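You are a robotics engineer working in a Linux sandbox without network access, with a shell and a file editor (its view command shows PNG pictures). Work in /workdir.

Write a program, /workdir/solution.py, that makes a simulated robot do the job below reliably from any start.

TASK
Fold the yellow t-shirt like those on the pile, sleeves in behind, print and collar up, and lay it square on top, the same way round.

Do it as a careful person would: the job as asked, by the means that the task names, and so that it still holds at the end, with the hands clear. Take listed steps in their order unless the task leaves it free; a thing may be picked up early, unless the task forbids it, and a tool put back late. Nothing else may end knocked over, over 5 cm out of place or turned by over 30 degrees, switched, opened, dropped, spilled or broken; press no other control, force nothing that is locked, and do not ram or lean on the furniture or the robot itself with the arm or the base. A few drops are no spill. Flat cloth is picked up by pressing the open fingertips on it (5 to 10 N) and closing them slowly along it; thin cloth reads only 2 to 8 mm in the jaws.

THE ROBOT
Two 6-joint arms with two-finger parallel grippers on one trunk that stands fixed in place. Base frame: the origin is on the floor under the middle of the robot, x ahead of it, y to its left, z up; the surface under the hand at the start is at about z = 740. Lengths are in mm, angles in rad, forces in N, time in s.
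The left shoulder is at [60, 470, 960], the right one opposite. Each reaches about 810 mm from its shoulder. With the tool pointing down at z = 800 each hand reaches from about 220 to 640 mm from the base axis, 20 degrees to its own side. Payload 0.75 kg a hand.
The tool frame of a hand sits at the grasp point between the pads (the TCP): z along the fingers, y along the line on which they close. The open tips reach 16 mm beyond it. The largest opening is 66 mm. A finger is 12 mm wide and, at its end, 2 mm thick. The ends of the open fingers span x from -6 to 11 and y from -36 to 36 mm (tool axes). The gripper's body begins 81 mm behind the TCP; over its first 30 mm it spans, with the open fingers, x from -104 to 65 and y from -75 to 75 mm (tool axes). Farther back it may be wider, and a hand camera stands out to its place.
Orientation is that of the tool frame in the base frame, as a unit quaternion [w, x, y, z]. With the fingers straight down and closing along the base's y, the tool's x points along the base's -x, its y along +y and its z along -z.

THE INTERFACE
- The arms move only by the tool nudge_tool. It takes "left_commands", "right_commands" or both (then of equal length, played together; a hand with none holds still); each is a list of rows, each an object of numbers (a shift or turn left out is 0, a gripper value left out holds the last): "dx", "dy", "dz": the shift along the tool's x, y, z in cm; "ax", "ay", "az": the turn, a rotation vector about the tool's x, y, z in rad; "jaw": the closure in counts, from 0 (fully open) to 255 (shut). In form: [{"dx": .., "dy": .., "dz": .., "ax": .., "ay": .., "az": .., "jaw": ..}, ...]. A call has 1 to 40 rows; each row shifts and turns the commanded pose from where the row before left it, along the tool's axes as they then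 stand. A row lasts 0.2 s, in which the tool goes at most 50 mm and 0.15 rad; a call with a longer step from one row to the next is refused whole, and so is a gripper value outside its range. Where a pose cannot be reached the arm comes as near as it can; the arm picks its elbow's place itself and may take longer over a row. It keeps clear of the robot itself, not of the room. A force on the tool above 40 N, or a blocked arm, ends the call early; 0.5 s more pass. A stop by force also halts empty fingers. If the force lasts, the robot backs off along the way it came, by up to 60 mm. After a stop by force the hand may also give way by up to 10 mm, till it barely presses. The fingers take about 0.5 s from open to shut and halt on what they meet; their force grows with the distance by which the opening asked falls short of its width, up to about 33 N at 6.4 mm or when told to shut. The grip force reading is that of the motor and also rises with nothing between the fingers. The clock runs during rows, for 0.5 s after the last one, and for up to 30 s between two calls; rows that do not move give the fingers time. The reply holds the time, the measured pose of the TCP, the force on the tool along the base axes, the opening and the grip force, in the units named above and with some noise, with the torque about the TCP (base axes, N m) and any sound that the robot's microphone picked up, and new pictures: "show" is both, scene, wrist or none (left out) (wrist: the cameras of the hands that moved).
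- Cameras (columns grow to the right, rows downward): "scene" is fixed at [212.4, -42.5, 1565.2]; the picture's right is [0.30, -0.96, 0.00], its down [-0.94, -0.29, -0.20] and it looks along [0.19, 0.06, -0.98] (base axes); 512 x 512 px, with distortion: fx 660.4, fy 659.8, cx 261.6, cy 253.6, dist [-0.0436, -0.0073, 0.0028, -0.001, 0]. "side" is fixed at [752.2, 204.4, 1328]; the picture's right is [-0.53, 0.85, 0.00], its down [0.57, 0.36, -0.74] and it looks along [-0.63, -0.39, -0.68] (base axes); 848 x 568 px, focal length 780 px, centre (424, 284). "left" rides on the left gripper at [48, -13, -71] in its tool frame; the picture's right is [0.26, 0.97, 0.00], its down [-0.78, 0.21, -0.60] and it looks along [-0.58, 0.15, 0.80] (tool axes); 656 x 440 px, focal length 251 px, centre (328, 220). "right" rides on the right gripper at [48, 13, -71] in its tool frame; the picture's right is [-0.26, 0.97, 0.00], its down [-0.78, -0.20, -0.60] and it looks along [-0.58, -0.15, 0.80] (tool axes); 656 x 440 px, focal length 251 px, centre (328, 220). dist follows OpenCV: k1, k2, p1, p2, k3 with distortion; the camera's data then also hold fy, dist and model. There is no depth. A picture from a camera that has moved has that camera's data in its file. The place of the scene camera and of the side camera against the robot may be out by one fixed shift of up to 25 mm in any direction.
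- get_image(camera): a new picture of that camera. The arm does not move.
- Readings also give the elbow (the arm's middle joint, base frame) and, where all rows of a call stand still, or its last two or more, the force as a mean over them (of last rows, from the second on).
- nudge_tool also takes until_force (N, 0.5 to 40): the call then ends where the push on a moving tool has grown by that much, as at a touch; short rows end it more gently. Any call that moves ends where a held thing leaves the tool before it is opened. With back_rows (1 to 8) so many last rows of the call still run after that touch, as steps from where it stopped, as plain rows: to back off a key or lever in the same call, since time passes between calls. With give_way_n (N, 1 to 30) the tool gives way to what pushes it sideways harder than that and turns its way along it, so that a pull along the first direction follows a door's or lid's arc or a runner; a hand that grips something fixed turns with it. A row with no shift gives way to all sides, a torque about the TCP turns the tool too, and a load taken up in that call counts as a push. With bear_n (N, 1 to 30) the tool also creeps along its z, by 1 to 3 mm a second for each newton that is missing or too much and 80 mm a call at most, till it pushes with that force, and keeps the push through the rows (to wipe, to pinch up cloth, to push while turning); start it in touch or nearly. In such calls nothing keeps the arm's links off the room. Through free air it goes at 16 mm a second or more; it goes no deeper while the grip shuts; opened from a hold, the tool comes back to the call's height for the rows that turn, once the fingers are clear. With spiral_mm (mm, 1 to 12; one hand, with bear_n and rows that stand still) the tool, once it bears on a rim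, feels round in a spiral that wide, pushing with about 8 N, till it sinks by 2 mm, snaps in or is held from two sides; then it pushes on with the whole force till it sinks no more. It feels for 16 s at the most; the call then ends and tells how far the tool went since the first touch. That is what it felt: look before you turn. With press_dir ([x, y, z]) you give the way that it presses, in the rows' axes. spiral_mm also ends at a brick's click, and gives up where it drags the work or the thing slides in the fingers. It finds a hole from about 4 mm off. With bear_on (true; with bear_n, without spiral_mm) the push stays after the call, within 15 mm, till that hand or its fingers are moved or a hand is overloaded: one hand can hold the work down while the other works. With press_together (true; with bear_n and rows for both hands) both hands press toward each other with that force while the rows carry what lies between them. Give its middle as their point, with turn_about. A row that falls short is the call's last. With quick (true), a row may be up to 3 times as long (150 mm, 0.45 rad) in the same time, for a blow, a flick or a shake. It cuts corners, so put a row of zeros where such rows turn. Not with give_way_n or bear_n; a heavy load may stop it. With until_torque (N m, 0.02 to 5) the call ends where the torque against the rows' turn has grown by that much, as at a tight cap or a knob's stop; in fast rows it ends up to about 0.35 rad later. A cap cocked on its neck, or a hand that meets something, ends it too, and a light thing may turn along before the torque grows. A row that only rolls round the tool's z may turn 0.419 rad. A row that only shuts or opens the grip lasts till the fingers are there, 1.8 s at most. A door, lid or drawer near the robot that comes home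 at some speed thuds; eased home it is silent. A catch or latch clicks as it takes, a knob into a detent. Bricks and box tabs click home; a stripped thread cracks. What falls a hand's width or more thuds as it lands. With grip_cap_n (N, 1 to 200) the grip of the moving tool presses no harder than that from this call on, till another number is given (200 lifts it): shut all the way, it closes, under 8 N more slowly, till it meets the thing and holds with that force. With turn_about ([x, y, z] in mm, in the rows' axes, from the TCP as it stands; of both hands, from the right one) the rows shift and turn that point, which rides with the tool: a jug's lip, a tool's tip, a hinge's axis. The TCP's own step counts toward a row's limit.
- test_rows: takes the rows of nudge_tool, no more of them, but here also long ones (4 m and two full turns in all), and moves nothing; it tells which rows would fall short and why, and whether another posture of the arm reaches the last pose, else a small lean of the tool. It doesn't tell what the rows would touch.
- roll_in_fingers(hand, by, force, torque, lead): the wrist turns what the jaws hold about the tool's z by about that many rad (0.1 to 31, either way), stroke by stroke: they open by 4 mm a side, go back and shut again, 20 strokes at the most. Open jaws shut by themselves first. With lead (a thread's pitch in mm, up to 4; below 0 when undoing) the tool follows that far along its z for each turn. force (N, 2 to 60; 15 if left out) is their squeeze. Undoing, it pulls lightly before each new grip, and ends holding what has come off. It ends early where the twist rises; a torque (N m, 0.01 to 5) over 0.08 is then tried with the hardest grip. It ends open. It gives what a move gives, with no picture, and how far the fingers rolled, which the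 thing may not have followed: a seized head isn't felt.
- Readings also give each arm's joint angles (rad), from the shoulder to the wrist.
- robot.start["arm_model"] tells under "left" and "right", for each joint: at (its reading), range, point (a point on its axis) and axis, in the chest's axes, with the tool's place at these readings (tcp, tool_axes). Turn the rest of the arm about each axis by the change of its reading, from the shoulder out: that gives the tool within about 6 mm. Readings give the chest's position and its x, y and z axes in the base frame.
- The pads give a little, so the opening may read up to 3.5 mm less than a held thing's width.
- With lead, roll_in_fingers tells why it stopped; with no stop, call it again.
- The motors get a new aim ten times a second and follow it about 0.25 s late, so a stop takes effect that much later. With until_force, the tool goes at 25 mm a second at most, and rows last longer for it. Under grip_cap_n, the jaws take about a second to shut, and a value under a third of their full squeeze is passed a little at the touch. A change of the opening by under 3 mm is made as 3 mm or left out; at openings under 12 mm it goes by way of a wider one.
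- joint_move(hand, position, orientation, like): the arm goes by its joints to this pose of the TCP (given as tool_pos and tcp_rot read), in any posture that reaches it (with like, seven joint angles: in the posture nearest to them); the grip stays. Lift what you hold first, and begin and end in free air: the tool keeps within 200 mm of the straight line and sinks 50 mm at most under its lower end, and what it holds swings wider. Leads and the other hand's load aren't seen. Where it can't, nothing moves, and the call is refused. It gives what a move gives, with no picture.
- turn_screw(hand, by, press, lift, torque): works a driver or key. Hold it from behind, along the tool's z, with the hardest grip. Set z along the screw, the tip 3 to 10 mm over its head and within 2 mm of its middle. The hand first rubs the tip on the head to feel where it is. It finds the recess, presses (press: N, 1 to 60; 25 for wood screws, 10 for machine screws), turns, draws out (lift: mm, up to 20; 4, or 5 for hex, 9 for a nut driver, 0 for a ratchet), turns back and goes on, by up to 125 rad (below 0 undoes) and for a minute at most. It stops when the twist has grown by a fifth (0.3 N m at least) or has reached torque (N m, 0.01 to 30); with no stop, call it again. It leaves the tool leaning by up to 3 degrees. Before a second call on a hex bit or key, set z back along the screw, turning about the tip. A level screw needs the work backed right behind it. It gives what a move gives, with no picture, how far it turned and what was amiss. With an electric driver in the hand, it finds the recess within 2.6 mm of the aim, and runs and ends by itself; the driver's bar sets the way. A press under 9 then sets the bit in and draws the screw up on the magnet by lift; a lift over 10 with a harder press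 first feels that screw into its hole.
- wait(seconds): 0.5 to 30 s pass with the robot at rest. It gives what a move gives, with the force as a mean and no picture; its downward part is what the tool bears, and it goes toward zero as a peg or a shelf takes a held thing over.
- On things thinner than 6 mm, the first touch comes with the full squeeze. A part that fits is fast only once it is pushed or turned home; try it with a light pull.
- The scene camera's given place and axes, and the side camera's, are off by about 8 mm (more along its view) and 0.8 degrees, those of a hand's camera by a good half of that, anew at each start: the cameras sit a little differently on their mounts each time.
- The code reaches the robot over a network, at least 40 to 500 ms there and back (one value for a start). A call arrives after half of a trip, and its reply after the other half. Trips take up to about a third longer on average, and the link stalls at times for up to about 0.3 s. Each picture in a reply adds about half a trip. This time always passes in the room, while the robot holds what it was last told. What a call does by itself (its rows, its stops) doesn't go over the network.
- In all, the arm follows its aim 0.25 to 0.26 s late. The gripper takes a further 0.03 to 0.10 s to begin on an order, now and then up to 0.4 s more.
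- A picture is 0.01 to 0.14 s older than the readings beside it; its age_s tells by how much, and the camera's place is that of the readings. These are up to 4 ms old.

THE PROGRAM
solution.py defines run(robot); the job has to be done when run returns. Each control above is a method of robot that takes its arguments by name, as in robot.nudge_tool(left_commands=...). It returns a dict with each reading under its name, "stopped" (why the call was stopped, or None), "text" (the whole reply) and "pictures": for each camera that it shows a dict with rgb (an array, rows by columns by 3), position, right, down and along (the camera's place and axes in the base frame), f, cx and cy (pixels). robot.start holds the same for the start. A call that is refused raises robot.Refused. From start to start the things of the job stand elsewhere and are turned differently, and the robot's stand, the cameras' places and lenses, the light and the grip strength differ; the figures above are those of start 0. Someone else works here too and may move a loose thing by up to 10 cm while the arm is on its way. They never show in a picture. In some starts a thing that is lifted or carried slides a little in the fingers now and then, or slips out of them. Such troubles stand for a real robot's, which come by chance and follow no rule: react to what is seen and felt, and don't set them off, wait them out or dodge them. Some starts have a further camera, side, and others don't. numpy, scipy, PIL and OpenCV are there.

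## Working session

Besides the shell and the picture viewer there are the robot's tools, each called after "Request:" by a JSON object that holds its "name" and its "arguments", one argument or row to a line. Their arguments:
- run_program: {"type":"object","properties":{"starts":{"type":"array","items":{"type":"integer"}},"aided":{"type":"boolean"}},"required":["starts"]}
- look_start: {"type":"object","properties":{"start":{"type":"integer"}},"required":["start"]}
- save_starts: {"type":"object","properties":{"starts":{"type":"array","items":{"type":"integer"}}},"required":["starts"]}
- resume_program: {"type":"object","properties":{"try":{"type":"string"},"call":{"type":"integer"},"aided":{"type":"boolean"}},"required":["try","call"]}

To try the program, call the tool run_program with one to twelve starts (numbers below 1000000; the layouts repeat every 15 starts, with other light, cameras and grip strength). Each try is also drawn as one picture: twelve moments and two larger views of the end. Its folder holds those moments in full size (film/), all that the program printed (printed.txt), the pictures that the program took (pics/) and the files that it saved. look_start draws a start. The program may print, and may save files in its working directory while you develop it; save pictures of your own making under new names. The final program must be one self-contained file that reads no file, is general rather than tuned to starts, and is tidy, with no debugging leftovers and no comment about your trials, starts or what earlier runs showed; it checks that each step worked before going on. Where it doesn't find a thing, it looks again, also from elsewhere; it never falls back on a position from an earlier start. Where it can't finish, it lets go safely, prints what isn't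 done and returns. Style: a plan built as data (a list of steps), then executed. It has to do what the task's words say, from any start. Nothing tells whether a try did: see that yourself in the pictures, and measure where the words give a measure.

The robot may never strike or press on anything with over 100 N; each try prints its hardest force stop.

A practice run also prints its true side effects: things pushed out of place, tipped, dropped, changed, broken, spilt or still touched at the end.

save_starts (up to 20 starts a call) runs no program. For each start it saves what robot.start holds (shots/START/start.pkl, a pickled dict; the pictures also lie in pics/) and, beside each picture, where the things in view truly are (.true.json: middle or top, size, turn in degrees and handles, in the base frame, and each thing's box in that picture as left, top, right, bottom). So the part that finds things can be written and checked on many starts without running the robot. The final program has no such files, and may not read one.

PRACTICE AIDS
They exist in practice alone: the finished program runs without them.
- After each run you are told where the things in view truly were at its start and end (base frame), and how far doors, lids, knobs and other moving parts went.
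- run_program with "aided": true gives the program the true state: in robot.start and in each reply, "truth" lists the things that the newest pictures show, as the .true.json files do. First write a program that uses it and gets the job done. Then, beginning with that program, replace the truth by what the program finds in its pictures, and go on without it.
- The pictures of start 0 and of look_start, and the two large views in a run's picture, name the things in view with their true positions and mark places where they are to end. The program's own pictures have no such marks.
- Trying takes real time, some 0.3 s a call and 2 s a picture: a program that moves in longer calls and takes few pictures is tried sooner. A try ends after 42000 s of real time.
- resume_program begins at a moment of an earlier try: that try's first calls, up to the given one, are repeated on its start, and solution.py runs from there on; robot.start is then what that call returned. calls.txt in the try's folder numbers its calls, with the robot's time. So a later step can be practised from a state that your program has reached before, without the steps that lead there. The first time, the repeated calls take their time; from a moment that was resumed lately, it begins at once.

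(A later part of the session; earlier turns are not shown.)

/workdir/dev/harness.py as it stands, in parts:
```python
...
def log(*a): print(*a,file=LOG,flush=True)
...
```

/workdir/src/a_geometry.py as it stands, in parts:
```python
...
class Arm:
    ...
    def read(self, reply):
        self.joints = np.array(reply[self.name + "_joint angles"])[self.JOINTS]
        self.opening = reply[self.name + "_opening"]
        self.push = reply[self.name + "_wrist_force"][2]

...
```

```bash
cd /workdir; cat src/c_body.py; cat dev/harness.py dev/over.py dev/v27.py
```

```text
# ---------------------------------------------------------------- moving

# Places from which the left hand's camera looks at something: (x and y from it, z, yaw, tilt).
# Those of the right hand are their mirror images.
LOOK = [(-60, 250, 1040, -90, tilt) for tilt in (0, 17, 34)]
LOOK_ROUND = [(50, 170, 960, -150, 10), (-40, 130, 890, -160, 0), (-30, 130, 930, -60, 12),
              (-50, 130, 900, 40, 8), (-130, 140, 1000, 0, 6), (-130, 140, 1000, 0, 28)]
LOOK_AHEAD = [(-100, 0, 1060, 0, tilt) for tilt in (0, 17, 34)]
LOOK_HIGH = [(0, -120, 1060, 90, 5), (0, -120, 1060, 90, 22), (110, 0, 1020, -150, 10), (50, 60, 1040, -60, 4)]

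REST = {hand: pose((330, 330 * SIDE[hand]), 1020, -45 * SIDE[hand]) for hand in HANDS}

# A pinch at an edge: the place on the edge, the way inward, how far outside it the outer finger
# stands, the opening, the dip of the outer finger, about the hand's yaw, its lean toward its
# shoulder, and how far it goes inward as it closes.
Grip = namedtuple("Grip", "edge inward outside opening dip facing lean scoop", defaults=(0, 0))

PRESSED = 7.0  # how far the aim lies under the surface while a hand bears on it


class Stopped(Trouble):
    """The robot ended a move early."""


class Body:
    """Both arms and the cameras, worked in true poses."""

    def __init__(self, robot):
        self.robot = robot
        self.arms = {hand: Arm(hand, robot.start) for hand in HANDS}
        self.mounts = {name: np.zeros(6) for name in robot.start["pictures"]}

    def actual(self, hand):
        return self.arms[hand].actual()

    def aim(self, hand):
        return self.arms[hand].aim()

    def holds(self, hand):
        """Whether there is cloth between the shut fingers."""
        return self.arms[hand].opening > 1.0

    def rows(self, hand, path, openings):
        """The rows that take a hand's aim along the path, and the joints at their end."""
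        arm = self.arms[hand]
        rows, joints = [], arm.command
        for hand_pose, opening in zip(path, openings):
            tcp, tool = arm.forward(joints)[:2]
            joints = arm.joints_for(hand_pose, joints)
            next_tcp, next_tool = arm.forward(joints)[:2]
            step = np.r_[tool.T @ (next_tcp - tcp) / 10, Rotation.from_matrix(tool.T @ next_tool).as_rotvec()]
            rows.append(dict(zip(("dx", "dy", "dz", "ax", "ay", "az"), step.round(6).tolist())))
            if opening is not None:
                rows[-1]["jaw"] = int(round(255 * (1 - min(opening / OPEN, 1))))
        return rows, joints

    def play(self, paths, openings=None, **options):
        """One row for each pose of the hands' paths, which are equally long."""
        count = len(next(iter(paths.values())))
        openings = openings if isinstance(openings, list) else [openings] * count
        for first in range(0, count, 40):
            parts = {hand: self.rows(hand, path[first:first + 40], openings[first:]) for hand, path in paths.items()}
            try:
                reply = self.robot.nudge_tool(**{hand + "_commands": part[0] for hand, part in parts.items()},
                                              **options)
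            except self.robot.Refused as refusal:
                raise Trouble(f"a move was refused ({refusal})") from None
            for arm in self.arms.values():
                arm.read(reply)
            for hand, (_, joints) in parts.items():
                arm = self.arms[hand]
                arm.command = arm.joints if reply["stopped"] else joints
                if "bear_n" in options and not reply["stopped"]:
                    arm.sink_aim(arm.actual()[2] - PRESSED)
            if reply["stopped"]:
                raise Stopped(reply["stopped"])

    def move(self, ways, step=42, opening=None, **options):
        """Take the hands' aims together through their lists of poses, at most step a row."""
        paths = {hand: [self.aim(hand)] for hand in ways}
        for leg in zip(*ways.values()):
            spans = [goal - path[-1] for goal, path in zip(leg, paths.values())]
            rows = max(max(np.linalg.norm(span[:3]) / step, (abs(span[3]) + np.linalg.norm(span[4:])) / 7.5)
                       for span in spans)
            for goal, path in zip(leg, paths.values()):
                path.extend(np.linspace(path[-1], goal, int(rows) + 2)[1:])
        self.play({hand: path[1:] for hand, path in paths.items()}, opening, **options)

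    def follow(self, ways, piece=6, step=42, **options):
        """Like move, but piece by piece, each time making up for how far the hands trail."""
        count = len(next(iter(ways.values())))
        cuts = sorted({0, *range(count - 1, 0, -piece), count})
        for first, last in zip(cuts, cuts[1:]):
            pieces = {}
            for hand, way in ways.items():
                lag = np.clip(self.aim(hand) - self.actual(hand), -25, 25)
                pieces[hand] = [shifted(goal, lag[:2], lag[2]) for goal in way[first:last]]
                if "bear_n" in options:
                    for goal in pieces[hand]:
                        goal[2] = self.aim(hand)[2]
            self.move(pieces, step, **options)

    def shift(self, hands, step=20, opening=None, **change):
        self.move({hand: [shifted(self.aim(hand), **change)] for hand in hands}, step, opening)

    def hold(self, hands, openings, **options):
        """Stand still for as many rows as there are openings."""
        self.play({hand: [self.aim(hand)] * len(openings) for hand in hands}, openings, **options)

    def settle(self, goals, opening=None):
        """Bring the hands truly to their goals. The joints stick, so each comes from the same
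        side every time, and what is left over is then made up for."""
        wanted = {hand: self.arms[hand].joints_for(goal, self.arms[hand].joints) for hand, goal in goals.items()}
        commands = dict(wanted)
        for _ in range(4):
            ways = {}
            for hand, command in commands.items():
                arm = self.arms[hand]
                rising = np.sign(arm.joints_for(shifted(goals[hand], z=10), wanted[hand]) - wanted[hand] + 1e-4)
                ways[hand] = [arm.pose_at(command + np.radians(back) * rising) for back in (1.3, 1.3, 0, 0)]
            self.move(ways, opening=opening)
            commands = {hand: command + wanted[hand] - self.arms[hand].joints for hand, command in commands.items()
                        if np.abs(goals[hand] - self.actual(hand)).max() > 1.8}
            if not commands:
                return

    def travel(self, goals, opening=OPEN, clear=850):
        """Go to the goals through free air, no lower than clear on the way."""
        for _ in range(2):
            ways = {}
            for hand, goal in goals.items():
                arm, here = self.arms[hand], self.aim(hand)
                ways[hand] = [arm.eased(shifted(end, z=max(clear - end[2], 0))) for end in (here, goal)] + [goal] * 2
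            self.move(ways, opening=opening)
            astray = [hand for hand in goals if np.linalg.norm((goals[hand] - self.actual(hand))[:3]) > 20]
            if not astray:
                return
            for hand in astray:
                self.arms[hand].command = self.arms[hand].joints
        raise Trouble(f"the {astray[0]} hand does not get to its place")

    def view(self, name):
        picture = self.robot.get_image(camera=name)["pictures"][name]
        return View(name, picture, self.arms, self.mounts[name])

    def look(self, centre, places=LOOK, hands=HANDS):
        """Views of a place from the hands' cameras; with both hands, from the fixed ones too."""
        views = []
        for dx, dy, z, yaw, tilt in places:
            goals = {}
            for hand in hands:
                arm, side = self.arms[hand], SIDE[hand]
                xy = np.maximum(centre + np.array([dx, side * dy]), (270, -np.inf))
                goals[hand] = arm.eased(pose(xy, z, arm.yaw_near(xy, side * yaw, 360), tilt * unit(side * yaw)))
            self.travel(goals)
            fixed = [name for name in self.mounts if name not in HANDS and hands == HANDS and not views]
            views += [self.view(name) for name in list(hands) + fixed]
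        return views

    def press(self, goals, opening, force):
        """From above the goals, which lie on a surface: come down on them and bear on it."""
        self.settle({hand: shifted(goal, z=14) for hand, goal in goals.items()}, opening)
        self.shift(goals, z=-11, step=6)
        bearing = set()
        for _ in range(5):
            self.hold(goals, [opening] * 3, bear_n=force)
            bearing |= {hand for hand in goals if self.arms[hand].push > force}
            if len(bearing) == len(goals):
                return
        raise Trouble("the fingers do not come to rest on the cloth")

    def sliding_paths(self, stations, pivot, spots, top):
        """The paths of hands that stay on their spots of a garment as it goes through the stations."""
        frames = [stations[0]]
        for station in stations[1:]:
            start = frames[-1]
            change = np.r_[station.world(pivot) - start.world(pivot), wrap(station.yaw - start.yaw)]
            rows = int(max(np.linalg.norm(change[:2]) / 18, abs(change[2]) / 4.5)) + 1
            frames += [start.moved(pivot, change * (k + 1) / rows) for k in range(rows)]
        between, halfway, paths = np.mean(list(spots.values()), 0), frames[len(frames) // 2], {}
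        for hand, spot in spots.items():
            arm = self.arms[hand]
            yaw = arm.outward(halfway.world(spot)) - (frames[0].yaw + frames[-1].yaw) / 2
            taut = [between + (spot - between) * (1 + 0.005 * min(k, 3)) for k in range(len(frames))]
            paths[hand] = arm.eased_path([pose(f.world(uv), top, yaw + f.yaw) for f, uv in zip(frames, taut)])
        return paths

    def slide(self, paths):
        """From above the paths' starts: press on the cloth and take it along them."""
        self.press({hand: path[0] for hand, path in paths.items()}, 10, 4)
        self.follow({hand: path[1:] + path[-1:] for hand, path in paths.items()}, piece=5, bear_n=4)
        self.shift(paths, z=55, step=15)

    def grip_pose(self, hand, grip, z):
        arm = self.arms[hand]
        xy = grip.edge + unit(grip.inward) * (grip.opening / 2 - grip.outside)
        yaw = grip.facing + wrap(grip.inward + 90 - grip.facing, 180)
        tilt = grip.dip * unit(grip.inward) + grip.lean * unit(yaw)
        return arm.eased(pose(xy, z, yaw, tilt), (yaw, yaw + 180))

    def pinch(self, grips, top):
        """From above the grips: press the open fingertips on the cloth and close them slowly."""
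        opening = max(grip.opening for grip in grips.values())
        self.press({hand: self.grip_pose(hand, grip, top) for hand, grip in grips.items()}, opening, 6)
        for _ in range(3):
            left = max(self.arms[hand].opening for hand in grips)
            openings = list(np.arange(left - 6, 9, -6)) + [0, 0]
            paths = {hand: [shifted(self.aim(hand), unit(grip.inward) * grip.scoop * (left - gap) / opening)
                            for gap in openings] for hand, grip in grips.items()}
            try:
                return self.play(paths, openings, bear_n=6)
            except Stopped:
                continue
        raise Trouble("the fingers do not close on the cloth")

    def carry(self, paths, early=0, **options):
        """Take what the hands hold along the paths. Where one of two loses it in the early rows,
        the other lays it back as it was; later, it carries on alone."""
        starts = {hand: shifted(self.actual(hand), z=6) for hand in paths}
        done, lead = 0, next(iter(paths))
        for _ in range(3):
            try:
                self.follow({hand: path[done:] for hand, path in paths.items()}, **options)
                if any(map(self.holds, paths)):
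                    return
            except Stopped:
                done += int(np.linalg.norm((paths[lead][done:] - self.actual(lead))[:, :3], axis=1).argmin())
            holding = [hand for hand in paths if self.holds(hand)]
            if holding and len(holding) < len(paths) and done < early:
                self.follow({hand: [shifted(row, z=0 if hand in holding else 30)
                                    for row in path[done::-1] + [starts[hand]] * 2] for hand, path in paths.items()})
                self.let_go({hand: np.zeros(2) for hand in holding})
            if not all(map(self.holds, paths)) and (done < early or not holding):
                raise Trouble("the cloth slipped out of the fingers")
        raise Trouble("the hands keep being stopped")

    def let_go(self, sweeps):
        """Open a little, stroke the held edge flat by each hand's sweep, and draw the fingers out."""
        opening = max(self.arms[hand].opening for hand in sweeps)
        stroke = [(0.15, 0), (0.3, 0), (0.65, 1), (1, 3)] if np.any(list(sweeps.values())) else [(0, 0)] * 2
        paths = {hand: [shifted(self.aim(hand), share * sweep, rise) for share, rise in stroke]
                 for hand, sweep in sweeps.items()}
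        self.play(paths, [opening + 9] + [opening + 17] * (len(stroke) - 1))
        away = {hand: 25 * (UP - axes_of(self.aim(hand))[:, 2]) for hand in sweeps}
        self.move({hand: [self.arms[hand].eased(shifted(self.aim(hand), way[:2], way[2]))]
                   for hand, way in away.items()}, step=13)

    def stroke(self, hand, start, end, first_z, last_z, opening=20):
        """Brush over the cloth from start to end, as far as the arm has room."""
        arm = self.arms[hand]
        points = np.linspace((*start, first_z), (*end, last_z), 9)
        path = [arm.eased(pose(point, point[2], arm.yaw_near(start, heading(start - end)))) for point in points
                if np.linalg.norm(point[:2] - arm.shoulder[:2]) > NEAREST]
        self.travel({hand: shifted(path[0], z=60)}, opening, clear=first_z + 60)
        self.follow({hand: [shifted(path[0], z=z) for z in (34, 19, 6, 0, 0)]}, piece=3, step=14)
        self.follow({hand: path[1:]}, piece=4, step=18)
        self.shift([hand], z=60)

    def free(self):
        """Whatever the hands are at: bring held cloth down, let go of it and rise."""
        for hand, arm in self.arms.items():
            if self.holds(hand) and arm.opening < 15:
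                self.shift([hand], z=min(860 - self.aim(hand)[2], 0))
            self.hold([hand], [max(arm.opening, 25)] * 2)
            self.move({hand: [arm.eased(shifted(self.aim(hand), z=max(900 - self.aim(hand)[2], 0)))]}, step=15)


# ======== dev harness
import pickle, time, traceback
np.set_printoptions(precision=1,suppress=True,linewidth=220)
LOG=open('log.txt','w')
def log(*a): print(*a,file=LOG,flush=True)
LAYOUT={(450,47):0,(427,-38):1,(441,-34):2,(462,154):3,(470,106):4,(414,-38):5,(427,-68):6,(436,70):7,(439,106):8,(429,23):9,(447,139):10,(459,93):11,(437,91):12,(431,71):13,(462,153):14}
def layout(robot):
    c=np.array(robot.start['truth'][0]['centre'][:2]); return LAYOUT[min(LAYOUT,key=lambda k:np.linalg.norm(c-k))]
class Spy:
    def __init__(s,robot): s.r=robot; s.start=robot.start; s.Refused=robot.Refused; s.calls=0; s.truth=robot.start.get('truth'); s.last=robot.start; s.n=0
    def __getattr__(s,k):
        def f(**kw):
            s.calls+=1; r=getattr(s.r,k)(**kw)
            if r.get('truth'): s.truth=r['truth']
            if k!='get_image': s.last=r
            return r
        return f
_play=Body.play
def play(self,paths,openings=None,**o):
    who=[f.name for f in traceback.extract_stack()[-5:-1] if f.name not in('<dictcomp>','run')]
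    try: _play(self,paths,openings,**o)
    except Trouble as e: log('   !!',e); print('!!',who[-3:],str(e)[:90]); raise
    finally:
        l=self.robot.last
        if 'travel' not in who or max(np.abs(self.actual(h)-self.aim(h))[:3].max() for h in paths)>14 and who[-1]=='hold':
            log(f"#{self.robot.calls} t={l['time_s']:.0f} w={time.time()%10000:.0f}",'>'.join(who[-3:]),' | '.join(f"{h[0]} {self.actual(h)} e{(self.actual(h)-self.aim(h))[:3]} Fz{l[h+'_wrist_force'][2]} o{l[h+'_opening']}" for h in paths))
Body.play=play
def save(b,tag,rgb):
    b.robot.n+=1; cv2.imwrite(f's{b.robot.n:02d}_{tag}.jpg',rgb[:,:,::-1],[1,92])
def snap(b,tag,*cams):
    for c in cams:
        if c in b.mounts: save(b,tag+'_'+c,b.view(c).rgb)
def mosaic(views,centre,r,z=CLOTH,step=1.0):
    t=np.arange(r,-r,-step); Y,X=np.meshgrid(centre[1]+t,centre[0]+t); P=np.dstack([X,Y,np.full_like(X,z)]); best=np.zeros(X.shape); out=np.zeros(X.shape+(3,),np.uint8)
    for v in views:
        px=v.pixels(P).astype(np.float32); ok=cv2.remap((1-v.hidden).astype(np.float32),px,None,1)>.99; d=v.placed()[0]-P
        w=ok*(d[...,2]/np.linalg.norm(d,axis=-1))*(2 if v.name=='scene' else 1); k=w>best; out[k]=cv2.remap(v.rgb,px,None,1)[k]; best=np.maximum(best,w)
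    return out
def show(b,tag,views,centre,r=330,polys=(),z=CLOTH,m=None):
    im=mosaic(views,centre,r,z); f=lambda xy:np.round(np.c_[centre[1]+r-xy[:,1],centre[0]+r-xy[:,0]]).astype(np.int32)
    for p in polys: cv2.polylines(im,[f(np.array(p))],True,(0,255,255),1)
    if m is not None:
        for x,y in f(m.edge())[::2]: cv2.circle(im,(int(x),int(y)),0,(255,0,0),-1)
    save(b,tag,im)
def dump(b,tag,views,**extra):
    vs=[]
    for v in views:
        d=dict(v.__dict__); d['rgb']=cv2.imencode('.jpg',v.rgb,[1,95])[1]; d['hidden']=cv2.imencode('.png',v.hidden)[1]; d['arm']=None; del d['yellow'],d['purple']; vs.append(d)
    pickle.dump(dict(views=vs,arms={h:dict(a.__dict__) for h,a in b.arms.items()},mounts=b.mounts,calls=b.robot.calls,truth=b.robot.truth,**extra),open(tag+'.pkl','wb'))
def tlog(b,tag,F=None):
    t=[t for t in b.robot.truth or [] if t['name']=='yellow t-shirt']
    if t:
        t=t[0]; P=np.array(t['own_corners']+[t['neck']]) if 'own_corners' in t else None
        log('TRUTH',tag,'calls',b.robot.calls,{k:v for k,v in t.items() if k not in('name','own_corners','corners','neck')},None if P is None else (np.c_[F.local(P),P[:,2]] if F else P).round().tolist())
def pano(b,tag,pile,top,h=300):
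    R='right'; arm=b.arms[R]; c=pile.middle(); vs=[]
    for t in (-18,-2,14,30):
        p=pose((0,0),0,90,t*unit(90)); p[:3]=np.r_[c,top+h]-axes_of(p)@np.array([48,13,-71-TIP]); b.travel({R:arm.eased(p)}); vs.append(b.view(R))
    show(b,tag,vs,c,180,[pile.frame.world(pile.polygon())],z=top+12); return vs
# ======== overlay: logs and pictures round the real job
_attempt=attempt; TAGS=dict(zip([s.what for s in PLAN],'cal pile turned foldA slid foldB back half pile2 end neat'.split())); V={}
def attempt(job,step):
    tag=TAGS[step.what]; job.tag=tag; b=job.body; log('STEP',tag)
    try: ok=_attempt(job,step)
    finally:
        if tag in('end','neat') and getattr(job,'laid',0):
            pile,top=job.pile.box,job.pile.top; views=pano(b,tag,pile,top); dump(b,tag,job.pviews,box=(pile.frame.origin,pile.frame.yaw,*pile[1:]),top=top); tlog(b,tag,pile.frame); ptruth(b)
            if tag=='neat':
                if 'after' in globals(): after(job)
                b.travel({'right':b.arms['right'].eased(pose(pile.middle()+(30,235),top+60,-90,12*unit(-90)))},clear=900); save(b,'low',b.view('right').rgb[::-1,::-1])
    log('CHECK',tag,ok,job.frame and (job.middle().round(1),round(job.frame.yaw,1)),job.box and np.array(job.box[1:]))
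    if tag.startswith('pile'): log('pile',job.pile.box.middle(),round(job.pile.box.frame.yaw,1),np.array(job.pile.box[1:]),job.pile.top,job.pile.patch); ptruth(b)
    elif tag not in('cal','end','neat'):
        show(b,tag,job.views,job.middle(),330 if not job.box else 260,[job.frame.world(job.outline)],m=job.map); tlog(b,tag,job.frame)
        if not ok or tag=='half': dump(b,tag+('' if ok else '_bad'),job.views,frame=(job.frame.origin,job.frame.yaw))
    return ok
def ptruth(b): log('PILETRUTH',[(t['centre'],t.get('yaw')) for t in b.robot.truth or [] if t['name'].startswith('folded')])
def wrapm(cls,name,before=None,after=None):
    f=getattr(cls,name)
    def g(self,*a,**k):
        if before: before(self,*a,**k)
        r=f(self,*a,**k)
        if after: after(self,r,*a,**k)
        return r
    setattr(cls,name,g)
wrapm(Job,'mapped',lambda j,views:setattr(j,'views',views))
wrapm(Job,'aimed',None,lambda j,r,g,*a:log(j.tag,'local',r.edge-g.edge,round(r.inward-g.inward,1)))
wrapm(Map,'differs',None,lambda m,r,v:r and (log('DIFFERS',len(v)),print('differs',len(v))))
wrapm(Map,'fit',None,lambda m,r,*a:m.step>1 and log('  fit',round(r[1],2)))
wrapm(Map,'box',None,lambda m,r,*a:log('  box',r and np.array(r[1:])))
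wrapm(Map,'print_patch',None,lambda m,r:log('  patch',r))
wrapm(Job,'lying_out',None,lambda j,r,f,s:log('  out',s,{h:f.local(p) for h,p in r.items()}))
JOB=[]
def _letgo(b,sw):
    j=JOB[0]
    if j.tag=='end': tlog(b,'F2',j.pile.box.frame)
wrapm(Body,'let_go',_letgo)
_pile_in=pile_in
def pile_in(views,near):
    JOB[0].pviews=views; r=_pile_in(views,near); log('  pile_in',r and (r.box.middle(),round(r.box.frame.yaw,1),r.top)); return r
wrapm(Job,'__init__',None,lambda j,r,robot:JOB.append(j))
_run=run
def run(robot):
    k=layout(robot); V.update(VARIANTS.get(k,{})); log(k,V); setup(V); _run(Spy(robot))
_follow=Body.follow
def follow(b,ways,*a,**k):
    s=V.get('slip')
    if s and s[0]==JOB[0].tag and 'bear_n' not in k and s[1] in ways:
        del V['slip']; _follow(b,{h:w[:s[2]] for h,w in ways.items()},*a,**k); b.hold([s[1]],[25,25,25,0,0,0]); log('INJECTED'); raise Stopped('injected')
    _follow(b,ways,*a,**k)
Body.follow=follow
VARIANTS={k:dict(z=(36,30) if i%2 else (40,33),wide=i%4<2) for i,k in enumerate([0,1,2,3,4,5,6,7,9,11,12,13])}
def setup(v):
    def smooth(self):
        box,top,_=self.pile; W=box.frame.world; a,b=v['z']
        if v['wide']: self.body.stroke('right',W((125,0)),W((10,0)),top+42,top+36,66)
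        for side in (1,-1): self.body.stroke('right',W((120,5*side)),W((10,85*side)),top+a,top+b)
    PLAN[-1]=PLAN[-1]._replace(act=smooth)
def after(j):
    box,top,_=j.pile; W=box.frame.world; a,b=V['z']
    for side in (1,-1): j.body.stroke('right',W((125,12*side)),W((195,80*side)),top+a,top+b-6)
    pano(j.body,'end2',box,top); tlog(j.body,'end2',box.frame)
```

```bash
cd /workdir; cat dev/sheet.py dev/fin.py dev/r.sh dev/mkres.py dev/x2.py; ls runs | tail -40; python3 dev/sheet.py 027 end,neat,end2 6 260
```

```text
"""sheet.py run 'tag:crop,...' starts -> rows=tags, cols=starts"""
import sys,glob,cv2,numpy as np
def get(run,s,tag,w,crop=None):
    f=sorted(glob.glob(f'/workdir/runs/{run}_start{s}/s*_{tag}.jpg'))
    im=cv2.imread(f[-1]) if f else None
    if im is None: return None
    if crop: H,W=im.shape[:2]; im=im[int(crop[1]*H):int(crop[3]*H),int(crop[0]*W):int(crop[2]*W)]
    im=cv2.resize(im,(w,int(w*im.shape[0]/im.shape[1])),interpolation=cv2.INTER_AREA); cv2.putText(im,f'{s}:{tag}',(3,13),0,.45,(255,255,255),1); return im
CROP={'foldA':(.1,.05,.9,.75),'foldB':(.03,.25,.97,.75),'back':(.25,.03,.75,.97),'half':(.24,.22,.76,.78),'turned':(.1,.05,.9,.95),'end':(.08,.08,.92,.92),'end2':(.08,.08,.92,.92),'neat':(.08,.08,.92,.92)}
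run,tags,n,w=sys.argv[1],sys.argv[2].split(','),int(sys.argv[3]),int(sys.argv[4]); starts=sys.argv[5:] or sorted((d.split('start')[-1] for d in glob.glob(f'/workdir/runs/{run}_start*')),key=int)
rows=[]
for tag in tags:
    crop=CROP.get(tag)
    if ':' in tag: tag,*crop=tag.split(':'); crop=list(map(float,crop))
    ims=[get(run,s,tag,w,crop) for s in starts]; ok=[i for i in ims if i is not None]; h=max(i.shape[0] for i in ok)
    ims=[np.zeros((h,w,3),np.uint8) if i is None else np.pad(i,((0,h-i.shape[0]),(0,0),(0,0))) for i in ims]
    while len(ims)%n: ims.append(ims[0]*0)
    rows+=[np.hstack(ims[k:k+n]) for k in range(0,len(ims),n)]
cv2.imwrite('/workdir/tmp/m.png',np.vstack(rows))
"""fin.py run tags: truth in the pile's frame"""
import re,sys,glob
for d in sorted(glob.glob(f'/workdir/runs/{sys.argv[1]}_start*'),key=lambda d:int(d.split('start')[-1])):
    L=open(d+'/log.txt').read().split('\n'); o=[]
    for t in sys.argv[2].split(','):
        l=[l for l in L if l.startswith(f'TRUTH {t} ')]
        if l: l=l[-1]; P=eval(l[l.index('} [[')+2:]); f=lambda p:'%d,%d,%d'%tuple(p); o.append(f"{t} {re.search(r'top_z.: (\d+)',l)[1]} h {f(P[0])} {f(P[1])} n {f(P[4])}")
    print(d.split('start')[-1],' | '.join(o))
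#!/bin/sh
cd /workdir; python3 dev/mkres.py ${R:-018} ${S:-108} ${X:-dev/x2.py} "dict($1)" >/dev/null; date +%T
"""mkres.py run start exp.py 'settings' -> solution.py that goes on at the lay step"""
import sys,re,pickle,base64,zlib
run,s,exp=sys.argv[1:4]; d=f'/workdir/runs/{run}_start{s}'
x=pickle.load(open(d+'/end.pkl','rb')); L=open(d+'/log.txt').read().split('\n'); k=max(i for i,l in enumerate(L) if l=='STEP pile2')
nums=lambda s:list(map(float,re.findall(r'-?\d+\.?\d*',s.replace('float64','').replace('pile2',''))))
n=lambda t:nums([l for l in L[k:] if l.startswith(t)][0])
st=dict(arms=x['arms'],mounts=x['mounts'],look=n('  patch')[:2],packet=n('CHECK pile2'),pile=n('pile '))
c=[int(l.split()[0][1:]) for l in L[k:] if l.startswith('#')][0]; print('resume at',c-5,st['packet'],st['pile'])
src=''.join(open('/workdir/'+f).read() for f in ['src/a_geometry.py','src/b_vision.py','src/c_body.py','src/d_job.py','dev/harness.py','dev/over.py',exp])
src+=f'''
import base64,zlib
ST=pickle.loads(zlib.decompress(base64.b64decode({base64.b64encode(zlib.compress(pickle.dumps(st)))!r})))
def run(robot):
    V.update({sys.argv[4] if len(sys.argv)>4 else {}}); setup(V); log(V)
    b=Body.__new__(Body); b.robot=Spy(robot); b.mounts=ST['mounts']; b.arms={{}}
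    for h,a in ST['arms'].items(): m=b.arms[h]=Arm.__new__(Arm); m.__dict__.update(a); m.read(robot.start)
    m=b.arms['right']; dx,dy,z,yaw,t=LOOK_HIGH[-1]; xy=np.maximum(np.array(ST['look'])+(dx,-dy),(270,-np.inf))
    m.command=m.joints_for(m.eased(pose(xy,z,m.yaw_near(xy,-yaw,360),t*unit(-yaw))),m.joints); m=b.arms['left']; m.command=m.joints_for(REST['left'],m.joints)
    log([b.aim(h)-b.actual(h) for h in HANDS])
    box=lambda n:Box(Frame.placing((n[3]/2,0),n[:2],n[2]),*n[3:6])
    j=Job.__new__(Job); JOB.append(j); j.body=b; j.box=box(ST['packet']); j.frame=j.box.frame; j.outline=j.box.polygon(); j.map=None
    p=ST['pile']; j.pile=Pile(box(p),p[6],Patch(np.array(p[7:9]),p[9])); j.tag='end'; j.pviews=[]
    j.observe=lambda *a:0
    j.lay_on_pile(); pile,top=j.pile.box,j.pile.top
    b.travel({{'left':REST['left']}}); pano(b,'end',pile,top); tlog(b,'end',pile.frame)
    if 'after' in globals(): after(j)
'''
open('/workdir/solution.py','w').write(src)
def setup(v): pass
def eye(j,tag):
    save(j.body,tag,j.body.view('left').rgb[::-1,::-1])
def lay(self):
    body,arm=self.body,self.body.arms['right']; packet=self.box
    self.grab({'right':Grip(packet.frame.world((0,V.get('v',0))),packet.frame.yaw,6,V.get('op',OPEN),10,-90,scoop=V.get('scoop',V.get('op',OPEN)/2-7))},CLOTH+6.5,at_corner=False)
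    start=body.actual('right'); bite,off=packet.frame.local(start); log('bite',bite,off)
    hanging,held=packet.length-bite,Frame(start,packet.frame.yaw); box,top,_=self.pile
    yaw=start[3]+180+wrap(box.frame.yaw-packet.frame.yaw); eased=lambda p:arm.eased(p,(p[3]+90,p[3]-90)); U=unit(box.frame.yaw)
    place=(box.length-packet.length)/2+bite
    P=lambda d,h,t=0,y=0:eased(pose(box.frame.world((place+d,-off)),top+4+h,yaw+y,t*U))
    lift=[eased(pose(held.world((u,v)),start[2]+height,start[3]+turned,dip*unit(held.yaw+turned))) for u,v,height,turned,dip in lifting_course(top+hanging+29-start[2])]
    body.carry({'right':lift[:4]},step=18); body.carry({'right':lift[4:]},step=20); H=P(hanging+V.get('d',25),hanging+25)
    body.carry({'right':[pose((430,min(H[1],-260)),H[2],(lift[-1][3]+yaw)/2)]},step=18); body.carry({'right':[H]*2},step=18)
    D,tail=V.get('d',25),V['tail']; B=-tail[0]; h=V.get('h',14)
    path=[(hanging+D,hanging+25),(hanging+D,hanging+5),*np.linspace((hanging+D-6,hanging-V.get('dip',18)),(10-B,20),13),(5-B,17)]
    body.carry({'right':[P(*p) for p in path]},piece=4,step=25)
    last=5-B
    for d in tail:
        body.carry({'right':[P(x,h) for x in np.linspace(last,d,int(abs(d-last)/12)+2)[1:]]+[P(d,h)]},piece=6,step=25); last=d
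    body.let_go({'right':-V.get('sweep',35)*U})
Job.lay_on_pile=lay


def after(j):
    b=j.body; arm=b.arms['right']; box,top,_=j.pile
    for group in V.get('strokes',[]):
        for a,c,op,z0,z1 in group:
            a,c=np.array(a,float),np.array(c,float); P=lambda uv,h:arm.eased(pose(box.frame.world(uv),top+h,box.frame.yaw+heading(a-c)))
            b.travel({'right':P(a,95)},opening=op,clear=890); b.follow({'right':[P(a,h) for h in (70,55,z0+6,z0,z0)]},piece=3,step=14)
            b.follow({'right':[P(a+(c-a)*t,z0+(z1-z0)*t) for t in np.linspace(0,1,9)[1:]]},piece=4,step=18); b.shift(['right'],z=60)
        pano(b,'end',box,top); tlog(b,'end',box.frame)
016_start3
016_start4
016_start5
016_start6
016_start7
016_start8
016_start9
017_start5
018_start105
018_start106
018_start107
018_start108
018_start109
018_start111
018_start112
018_start114
018_start115
018_start116
018_start117
018_start119
019_start108
020_start108
021_start108
022_start108
023_start108
024_start108
025_start108
026_start108
027_start210
027_start211
027_start212
027_start213
027_start214
027_start215
027_start216
027_start217
027_start219
027_start221
027_start222
027_start223
```

View /workdir/tmp/m.png

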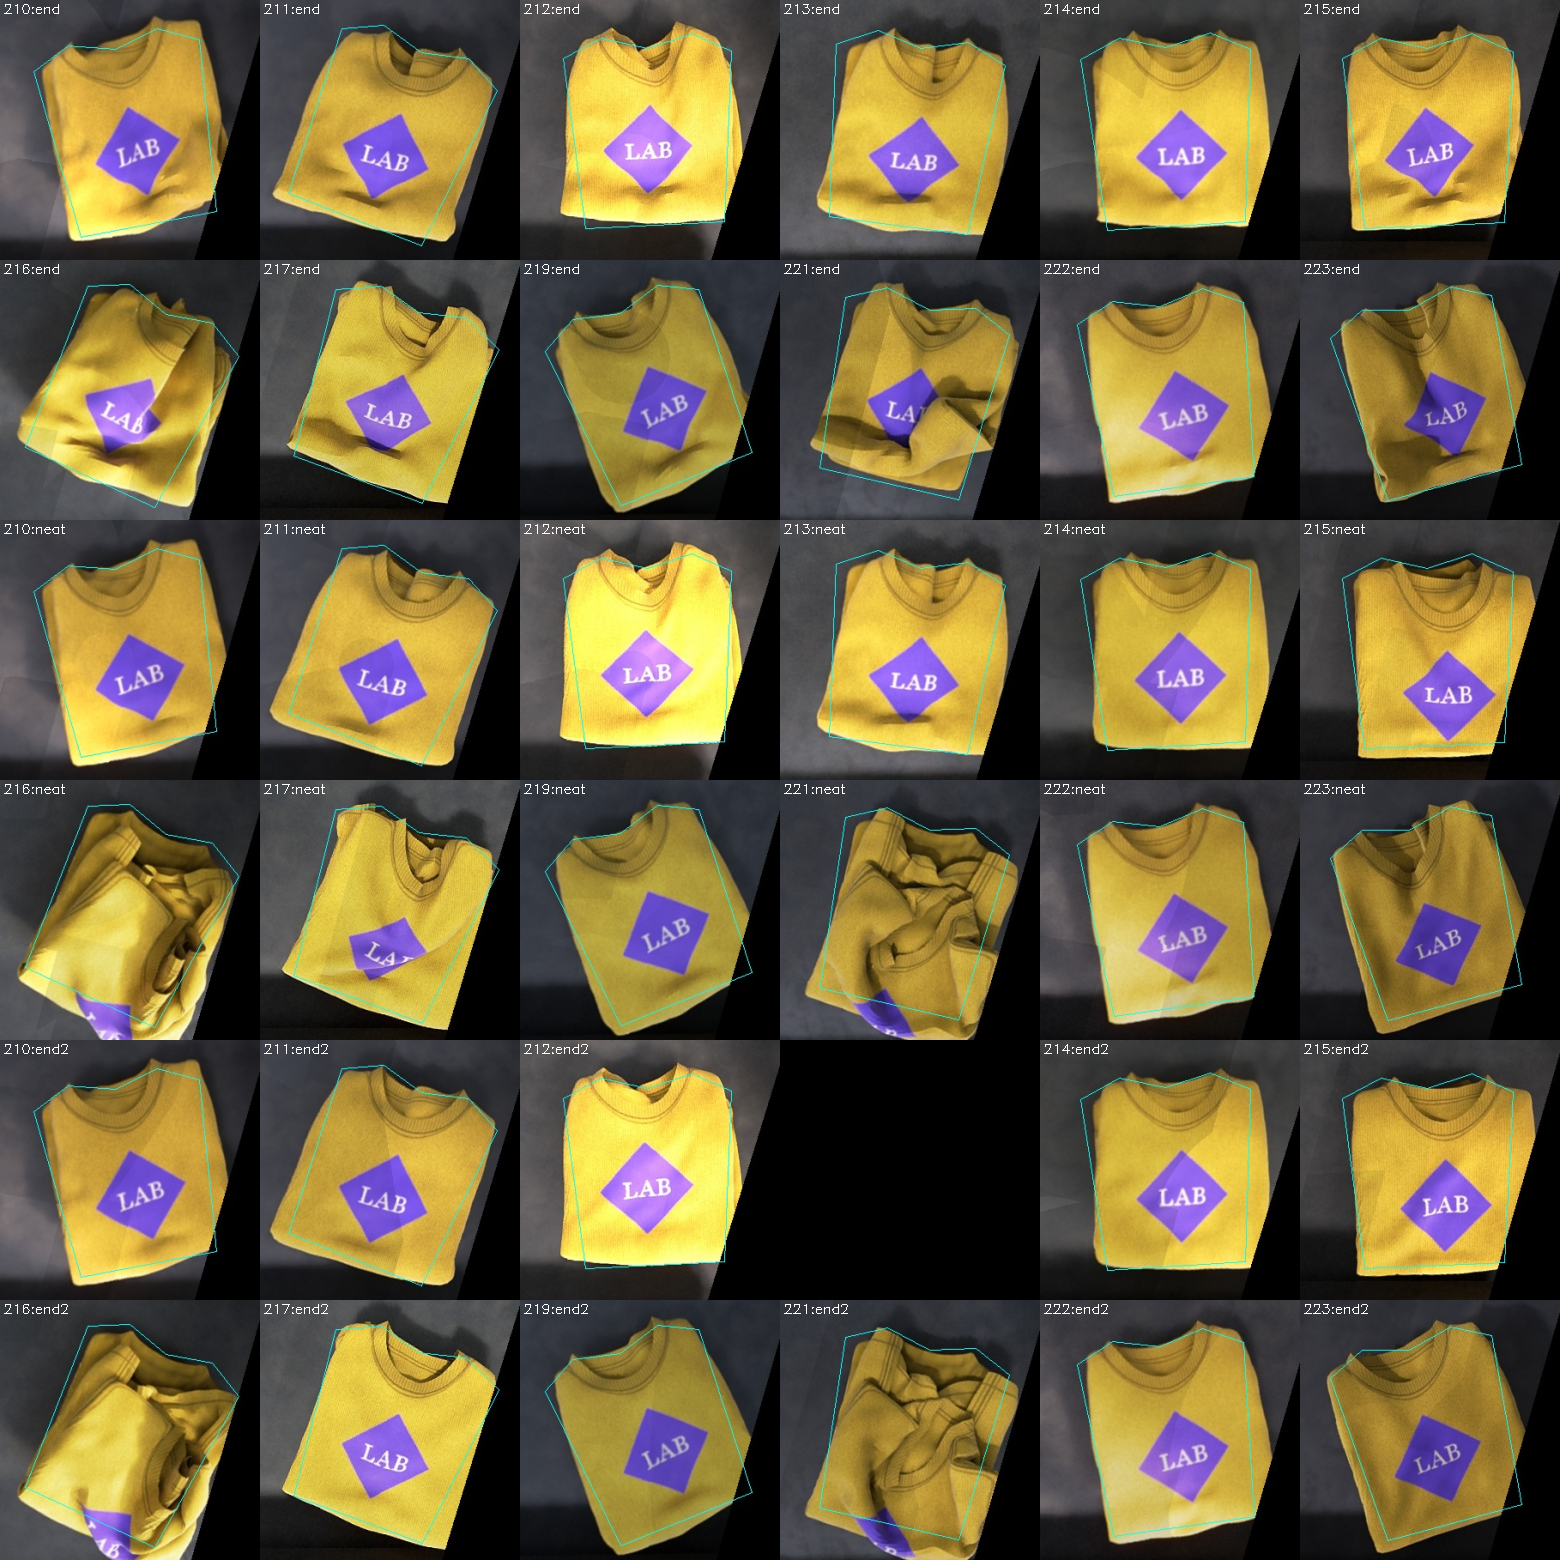

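```bash
cd /workdir; python3 dev/fin.py 027 half,end,neat,end2; ls runs/027_start216; grep -E "^TRUTH|PILETRUTH" runs/027_start210/log.txt | tail -8
```

```text
210 half 784 h 199,-9,744 198,21,743 n 211,1,742 | end 865 h 198,36,817 213,-82,806 n 220,1,805 | neat 839 h 197,36,817 214,-83,807 n 215,3,804 | end2 838 h 197,38,816 215,-84,805 n 217,3,804
211 half 777 h 190,-26,745 189,15,743 n 208,-2,742 | end 854 h 176,22,808 190,-19,819 n 199,2,809 | neat 838 h 176,22,808 190,-20,820 n 201,-1,813 | end2 836 h 180,24,809 193,-21,818 n 206,0,813
212 half 783 h 207,-8,745 173,91,754 n 206,-1,742 | end 847 h 213,50,808 186,-73,808 n 203,10,804 | neat 839 h 213,50,809 186,-73,808 n 204,10,804 | end2 838 h 215,52,810 187,-74,807 n 207,12,804
213 half 781 h 205,-33,747 188,25,746 n 202,-9,742 | end 852 h 205,29,813 186,-51,807 n 204,-19,812 | neat 852 h 205,29,813 186,-51,807 n 204,-19,812
214 half 780 h 205,-10,745 180,77,752 n 206,-3,742 | end 853 h 203,16,812 182,-78,813 n 208,-18,804 | neat 838 h 202,16,812 182,-77,813 n 207,-15,804 | end2 840 h 203,17,812 182,-80,810 n 210,-14,804
215 half 784 h 207,-12,746 170,79,752 n 214,-9,742 | end 852 h 204,45,808 188,-68,803 n 216,7,804 | neat 841 h 204,44,809 178,-93,804 n 195,-20,804 | end2 839 h 204,48,806 183,-93,804 n 207,-17,804
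216 half 784 h 188,-18,744 179,57,755 n 210,-1,742 | end 846 h 196,35,808 202,-66,811 n 214,-22,828 | neat 864 h 194,35,810 199,-69,815 n 97,-53,844 | end2 860 h 194,39,810 202,-88,809 n 101,-55,843
217 half 776 h 203,-16,744 193,36,746 n 210,-6,742 | end 857 h 213,64,810 191,-107,753 n 202,-12,804 | neat 838 h 212,67,812 190,-109,751 n 191,-23,804 | end2 837 h 213,73,811 190,-109,750 n 208,-7,804
219 half 786 h 186,-14,746 189,10,748 n 209,-6,742 | end 855 h 173,34,812 185,-41,810 n 199,-10,804 | neat 837 h 173,35,812 185,-41,811 n 199,-7,804 | end2 839 h 174,38,812 185,-42,809 n 203,-5,804
221 half 783 h 207,-26,745 180,59,751 n 203,-8,742 | end 869 h 207,32,809 188,-80,812 n 199,-5,804 | neat 854 h 204,35,814 183,-83,822 n 138,-46,818 | end2 854 h 204,38,812 183,-83,821 n 139,-46,816
222 half 783 h 215,-24,745 198,43,750 n 208,-5,742 | end 842 h 201,52,810 189,-58,808 n 208,0,804 | neat 836 h 201,53,811 189,-58,808 n 207,1,804 | end2 836 h 201,54,811 190,-58,806 n 209,2,804
223 half 784 h 215,-13,748 184,60,746 n 210,6,742 | end 859 h 207,53,814 204,-42,808 n 217,0,804 | neat 835 h 205,57,812 205,-43,808 n 213,8,804 | end2 837 h 208,67,809 206,-43,807 n 219,17,804
calls.txt
end.pkl
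film
film.png
half.pkl
log.txt
neat.pkl
pics
printed.txt
s01_turned.jpg
s02_foldA.jpg
s03_slid.jpg
s04_foldB.jpg
s05_back.jpg
s06_half.jpg
s07_end.jpg
s08_neat.jpg
s09_end2.jpg
s10_low.jpg
solution.py
TRUTH half calls 220 {'centre': [477.0, 14.0, 752.0], 'top_z': 784.0, 'lies_open': 0.28} [[199.0, -9.0, 744.0], [198.0, 21.0, 743.0], [124.0, -42.0, 748.0], [117.0, 47.0, 756.0], [211.0, 1.0, 742.0]]
PILETRUTH [([393.0, -441.0, 792.0], -79.0), ([405.0, -435.0, 771.0], -78.0), ([398.0, -431.0, 750.0], -81.0)]
TRUTH F2 calls 260 {'centre': [393.0, -446.0, 819.0], 'top_z': 861.0, 'lies_open': 0.22} [[198.0, 36.0, 816.0], [213.0, -82.0, 805.0], [135.0, 36.0, 832.0], [123.0, -58.0, 809.0], [219.0, 1.0, 807.0]]
TRUTH end calls 284 {'centre': [383.0, -451.0, 817.0], 'top_z': 865.0, 'lies_open': 0.27} [[198.0, 36.0, 817.0], [213.0, -82.0, 806.0], [133.0, 36.0, 833.0], [121.0, -58.0, 810.0], [220.0, 1.0, 805.0]]
PILETRUTH [([393.0, -434.0, 792.0], -82.0), ([405.0, -432.0, 771.0], -80.0), ([398.0, -431.0, 750.0], -81.0)]
TRUTH neat calls 330 {'centre': [380.0, -452.0, 816.0], 'top_z': 839.0, 'lies_open': 0.28} [[197.0, 36.0, 817.0], [214.0, -83.0, 807.0], [131.0, 37.0, 831.0], [121.0, -57.0, 809.0], [215.0, 3.0, 804.0]]
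PILETRUTH [([393.0, -434.0, 792.0], -82.0), ([405.0, -432.0, 771.0], -80.0), ([398.0, -431.0, 750.0], -81.0)]
TRUTH end2 calls 354 {'centre': [381.0, -452.0, 816.0], 'top_z': 838.0, 'lies_open': 0.29} [[197.0, 38.0, 816.0], [215.0, -84.0, 805.0], [132.0, 38.0, 831.0], [121.0, -57.0, 809.0], [217.0, 3.0, 804.0]]
```

```bash
cd /workdir; ls runs/027_start216/pics | tail -32 | tr '\n' ' '; ls runs/027_start216/film | tr '\n' ' '; awk '/STEP end/,/STEP neat/' runs/027_start216/log.txt | cut -c1-170 | grep -v patch | head -50; for s in 210 211 212 214 215 216 217 219 221 222 223; do echo $s $(grep -E "pile_in" runs/027_start$s/log.txt | sed 's/.*), //' | tr '\n' ' '); done
```

```text
341_right.json 341_right.png 343_right.json 343_right.png 345_right.json 345_right.png 347_right.json 347_right.png 349_right.json 349_right.png 351_right.json 351_right.png 354_right.json 354_right.png 356_right.json 356_right.png 358_right.json 358_right.png 360_right.json 360_right.png 362_right.json 362_right.png 381_right.json 381_right.png 383_right.json 383_right.png 385_right.json 385_right.png 387_right.json 387_right.png 390_right.json 390_right.png 00_0s.png 01_35s.png 02_64s.png 03_90s.png 04_111s.png 05_147s.png 06_172s.png 07_235s.png 08_265s.png 09_371s.png 10_436s.png 11_499s.png STEP end
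  box [224.7 195.3  12.4]
end local [-7.3  0.2] 0.0
#245 t=311 w=2535 press>settle>move r [391.7  15.1 766.4 -91.4  10.6  -0.8] e[4.5 4.1 3.4] Fz1.4 o65.9
#246 t=312 w=2547 press>settle>move r [387.    8.6 757.9 -91.8   9.8  -0.5] e[ 4.6  2.1 -1.8] Fz-0.1 o65.9
#247 t=314 w=2554 press>settle>move r [386.9  11.3 764.1 -91.5   9.8  -0.3] e[ 4.3  2.4 -0.7] Fz-0.2 o65.9
#248 t=315 w=2558 press>shift>move r [387.9  13.2 758.7 -91.5  10.1   0.2] e[5.3 4.2 4.9] Fz2.4 o65.9
#249 t=316 w=2572 pinch>press>hold r [387.6  12.3 749.  -91.4  10.   -0.1] e[3.  3.2 7. ] Fz2.4 o65.9
#250 t=317 w=2595 pinch>press>hold r [387.3  12.  746.7 -91.4   9.9  -0.2] e[2.4 2.9 7. ] Fz9.5 o65.9
#251 t=320 w=2668 lay_on_pile>grab>pinch r [411.2  17.8 745.6 -91.6  10.2   0.6] e[2.1 9.4 7. ] Fz7.0 o7.9
#252 t=322 w=2712 follow>follow>move r [421.    7.6 782.5 -88.9  14.6  -1. ] e[  2.    2.5 -16.1] Fz-4.4 o7.6
#253 t=323 w=2743 follow>follow>move r [427.6   4.9 838.8 -81.6  13.   -0.2] e[  0.7   0.  -22.9] Fz-4.3 o7.2
#254 t=326 w=2795 follow>follow>move r [430.5 -78.1 976.2 -44.1   0.6  -0.5] e[  3.    4.6 -17.3] Fz-4.2 o7.2
#255 t=327 w=2821 follow>follow>move r [ 424.1 -151.1 1012.8  -27.4   -0.5   -1. ] e[ 5.7  6.  -9.8] Fz1.6 o7.2
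#256 t=333 w=2934 follow>follow>move r [ 423.7 -594.3 1010.8   18.5   -0.3    0.8] e[-0.6  6.8 -4.3] Fz-3.8 o6.8
#257 t=335 w=2981 follow>follow>move r [ 572.4 -634.6 1014.2   63.9    7.    -2. ] e[-1.2  2.4 -5.4] Fz-5.3 o6.8
#258 t=336 w=2996 follow>follow>move r [ 574.4 -630.5 1015.7   64.4    7.    -2.1] e[ 0.2  1.9 -5. ] Fz-4.7 o6.8
#260 t=337 w=3023 follow>follow>move r [ 573.5 -593.8 1008.    64.9    3.4   -1. ] e[ 0.8  3.2 -2.2] Fz-3.2 o6.8
#261 t=338 w=3038 follow>follow>move r [ 574.9 -594.1 1007.2   64.9    3.7   -1.1] e[ 2.7  4.2 -0.2] Fz3.2 o6.8
#262 t=339 w=3070 follow>follow>move r [ 551.7 -587.   936.4   64.8   -1.     0.8] e[  3.5   2.  -10.5] Fz1.1 o6.8
#263 t=341 w=3109 follow>follow>move r [ 484.  -552.9  903.3   64.9   -0.7    0.6] e[ 3.2  2.9 -7.4] Fz-0.5 o6.8
#264 t=342 w=3151 follow>follow>move r [ 418.3 -522.3  856.7   65.    -0.3    0.6] e[ 3.7  3.3 -4.5] Fz-0.7 o6.8
#265 t=344 w=3196 follow>follow>move r [ 366.9 -496.2  820.    65.     0.5    0.4] e[ 7.2  4.5 -0.6] Fz-1.6 o6.8
#266 t=345 w=3239 follow>follow>move r [ 378.5 -503.5  813.2   65.     0.     0.6] e[-0.4  9.  -0.4] Fz3.0 o6.8
#267 t=346 w=3265 follow>follow>move r [ 386.2 -508.   813.3   65.1    0.2    0.6] e[-0.2  8.9 -0.1] Fz3.0 o6.8
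TRUTH F2 calls 267 {'centre': [431.0, -527.0, 820.0], 'top_z': 860.0, 'lies_open': 0.22} [[197.0, 33.0, 808.0], [202.0, -65.0, 810.0], [141.0, 26.0, 838.0], [119.0, -32.0
#268 t=347 w=3308 lay_on_pile>g>let_go r [ 360.  -497.9  814.8   65.1    0.2    0.7] e[ 5.3  4.2 -1.6] Fz-0.4 o24.5
#269 t=348 w=3335 g>let_go>move r [ 352.3 -496.4  861.    65.2   -0.8    0.8] e[-2.4  5.7 -5.4] Fz-3.7 o24.1
  box [221.1 180.9 -15. ]
  pile_in (array([ 430.6, -533.9]), -34.2, 831)
TRUTH end calls 291 {'centre': [427.0, -525.0, 818.0], 'top_z': 846.0, 'lies_open': 0.26} [[196.0, 35.0, 808.0], [202.0, -66.0, 811.0], [141.0, 27.0, 837.0], [119.0, -33.
PILETRUTH [([437.0, -528.0, 792.0], -115.0), ([443.0, -531.0, 771.0], -114.0), ([440.0, -522.0, 750.0], -117.0)]
CHECK end True (array([480. ,  14.4]), -1.6) [224.7 195.3  12.4]
STEP neat
210 10.5, 795) 10.8, 795) 13.2, 822) 13.9, 825)
211 -21.4, 798) -21.8, 798) -20.2, 828) -20.6, 828)
212 2.5, 795) 2.6, 795) 1.1, 828) 1.1, 825)
214 3.2, 798) 3.6, 795) 3.3, 825) 2.6, 822)
215 1.0, 795) 2.4, 795) 6.3, 825) 1.5, 822)
216 -24.7, 795) -25.0, 795) -34.2, 831) -25.8, 831)
217 -20.5, 798) -20.2, 798) -16.1, 828) -20.1, 834)
219 22.0, 795) 22.0, 795) 23.5, 831) 24.9, 828)
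221 -13.1, 795) -12.9, 795) -22.4, 828) -16.9, 825)
222 7.1, 798) 7.7, 795) 12.1, 828) 12.4, 828)
223 14.7, 795) 14.8, 795) 18.4, 825) 18.7, 825)
```

```bash
cd /workdir; cat > dev/air.py <<'E'
"""air.py run: the picture taken while the shirt hangs, the low view and the half fold"""
import sys,glob,re,cv2,numpy as np
rows=[]
for d in sorted(glob.glob(f'/workdir/runs/{sys.argv[1]}_start*'),key=lambda d:int(d.split('start')[-1])):
    L=open(d+'/log.txt').read(); L=L[L.rindex('STEP end'):L.rindex('TRUTH F2')]; ns=[int(x) for x in re.findall(r'^#(\d+)',L,re.M)]
    gap=[a+1 for a,b in zip(ns,ns[1:]) if b-a==2][0]
    f=sorted(glob.glob(d+'/pics/*_right.png'),key=lambda f:abs(int(f.split('/')[-1][:3])-gap))[0]
    im=cv2.resize(cv2.imread(f),(390,262),interpolation=cv2.INTER_AREA); cv2.putText(im,d.split('start')[-1],(3,13),0,.5,(255,255,255),1); rows.append(im)
while len(rows)%4: rows.append(rows[0]*0)
cv2.imwrite('/workdir/tmp/m2.png',np.vstack([np.hstack(rows[k:k+4]) for k in range(0,len(rows),4)]))
E
python3 dev/air.py 027; python3 dev/sheet.py 027 half 6 260
```

```text
(no output)
```

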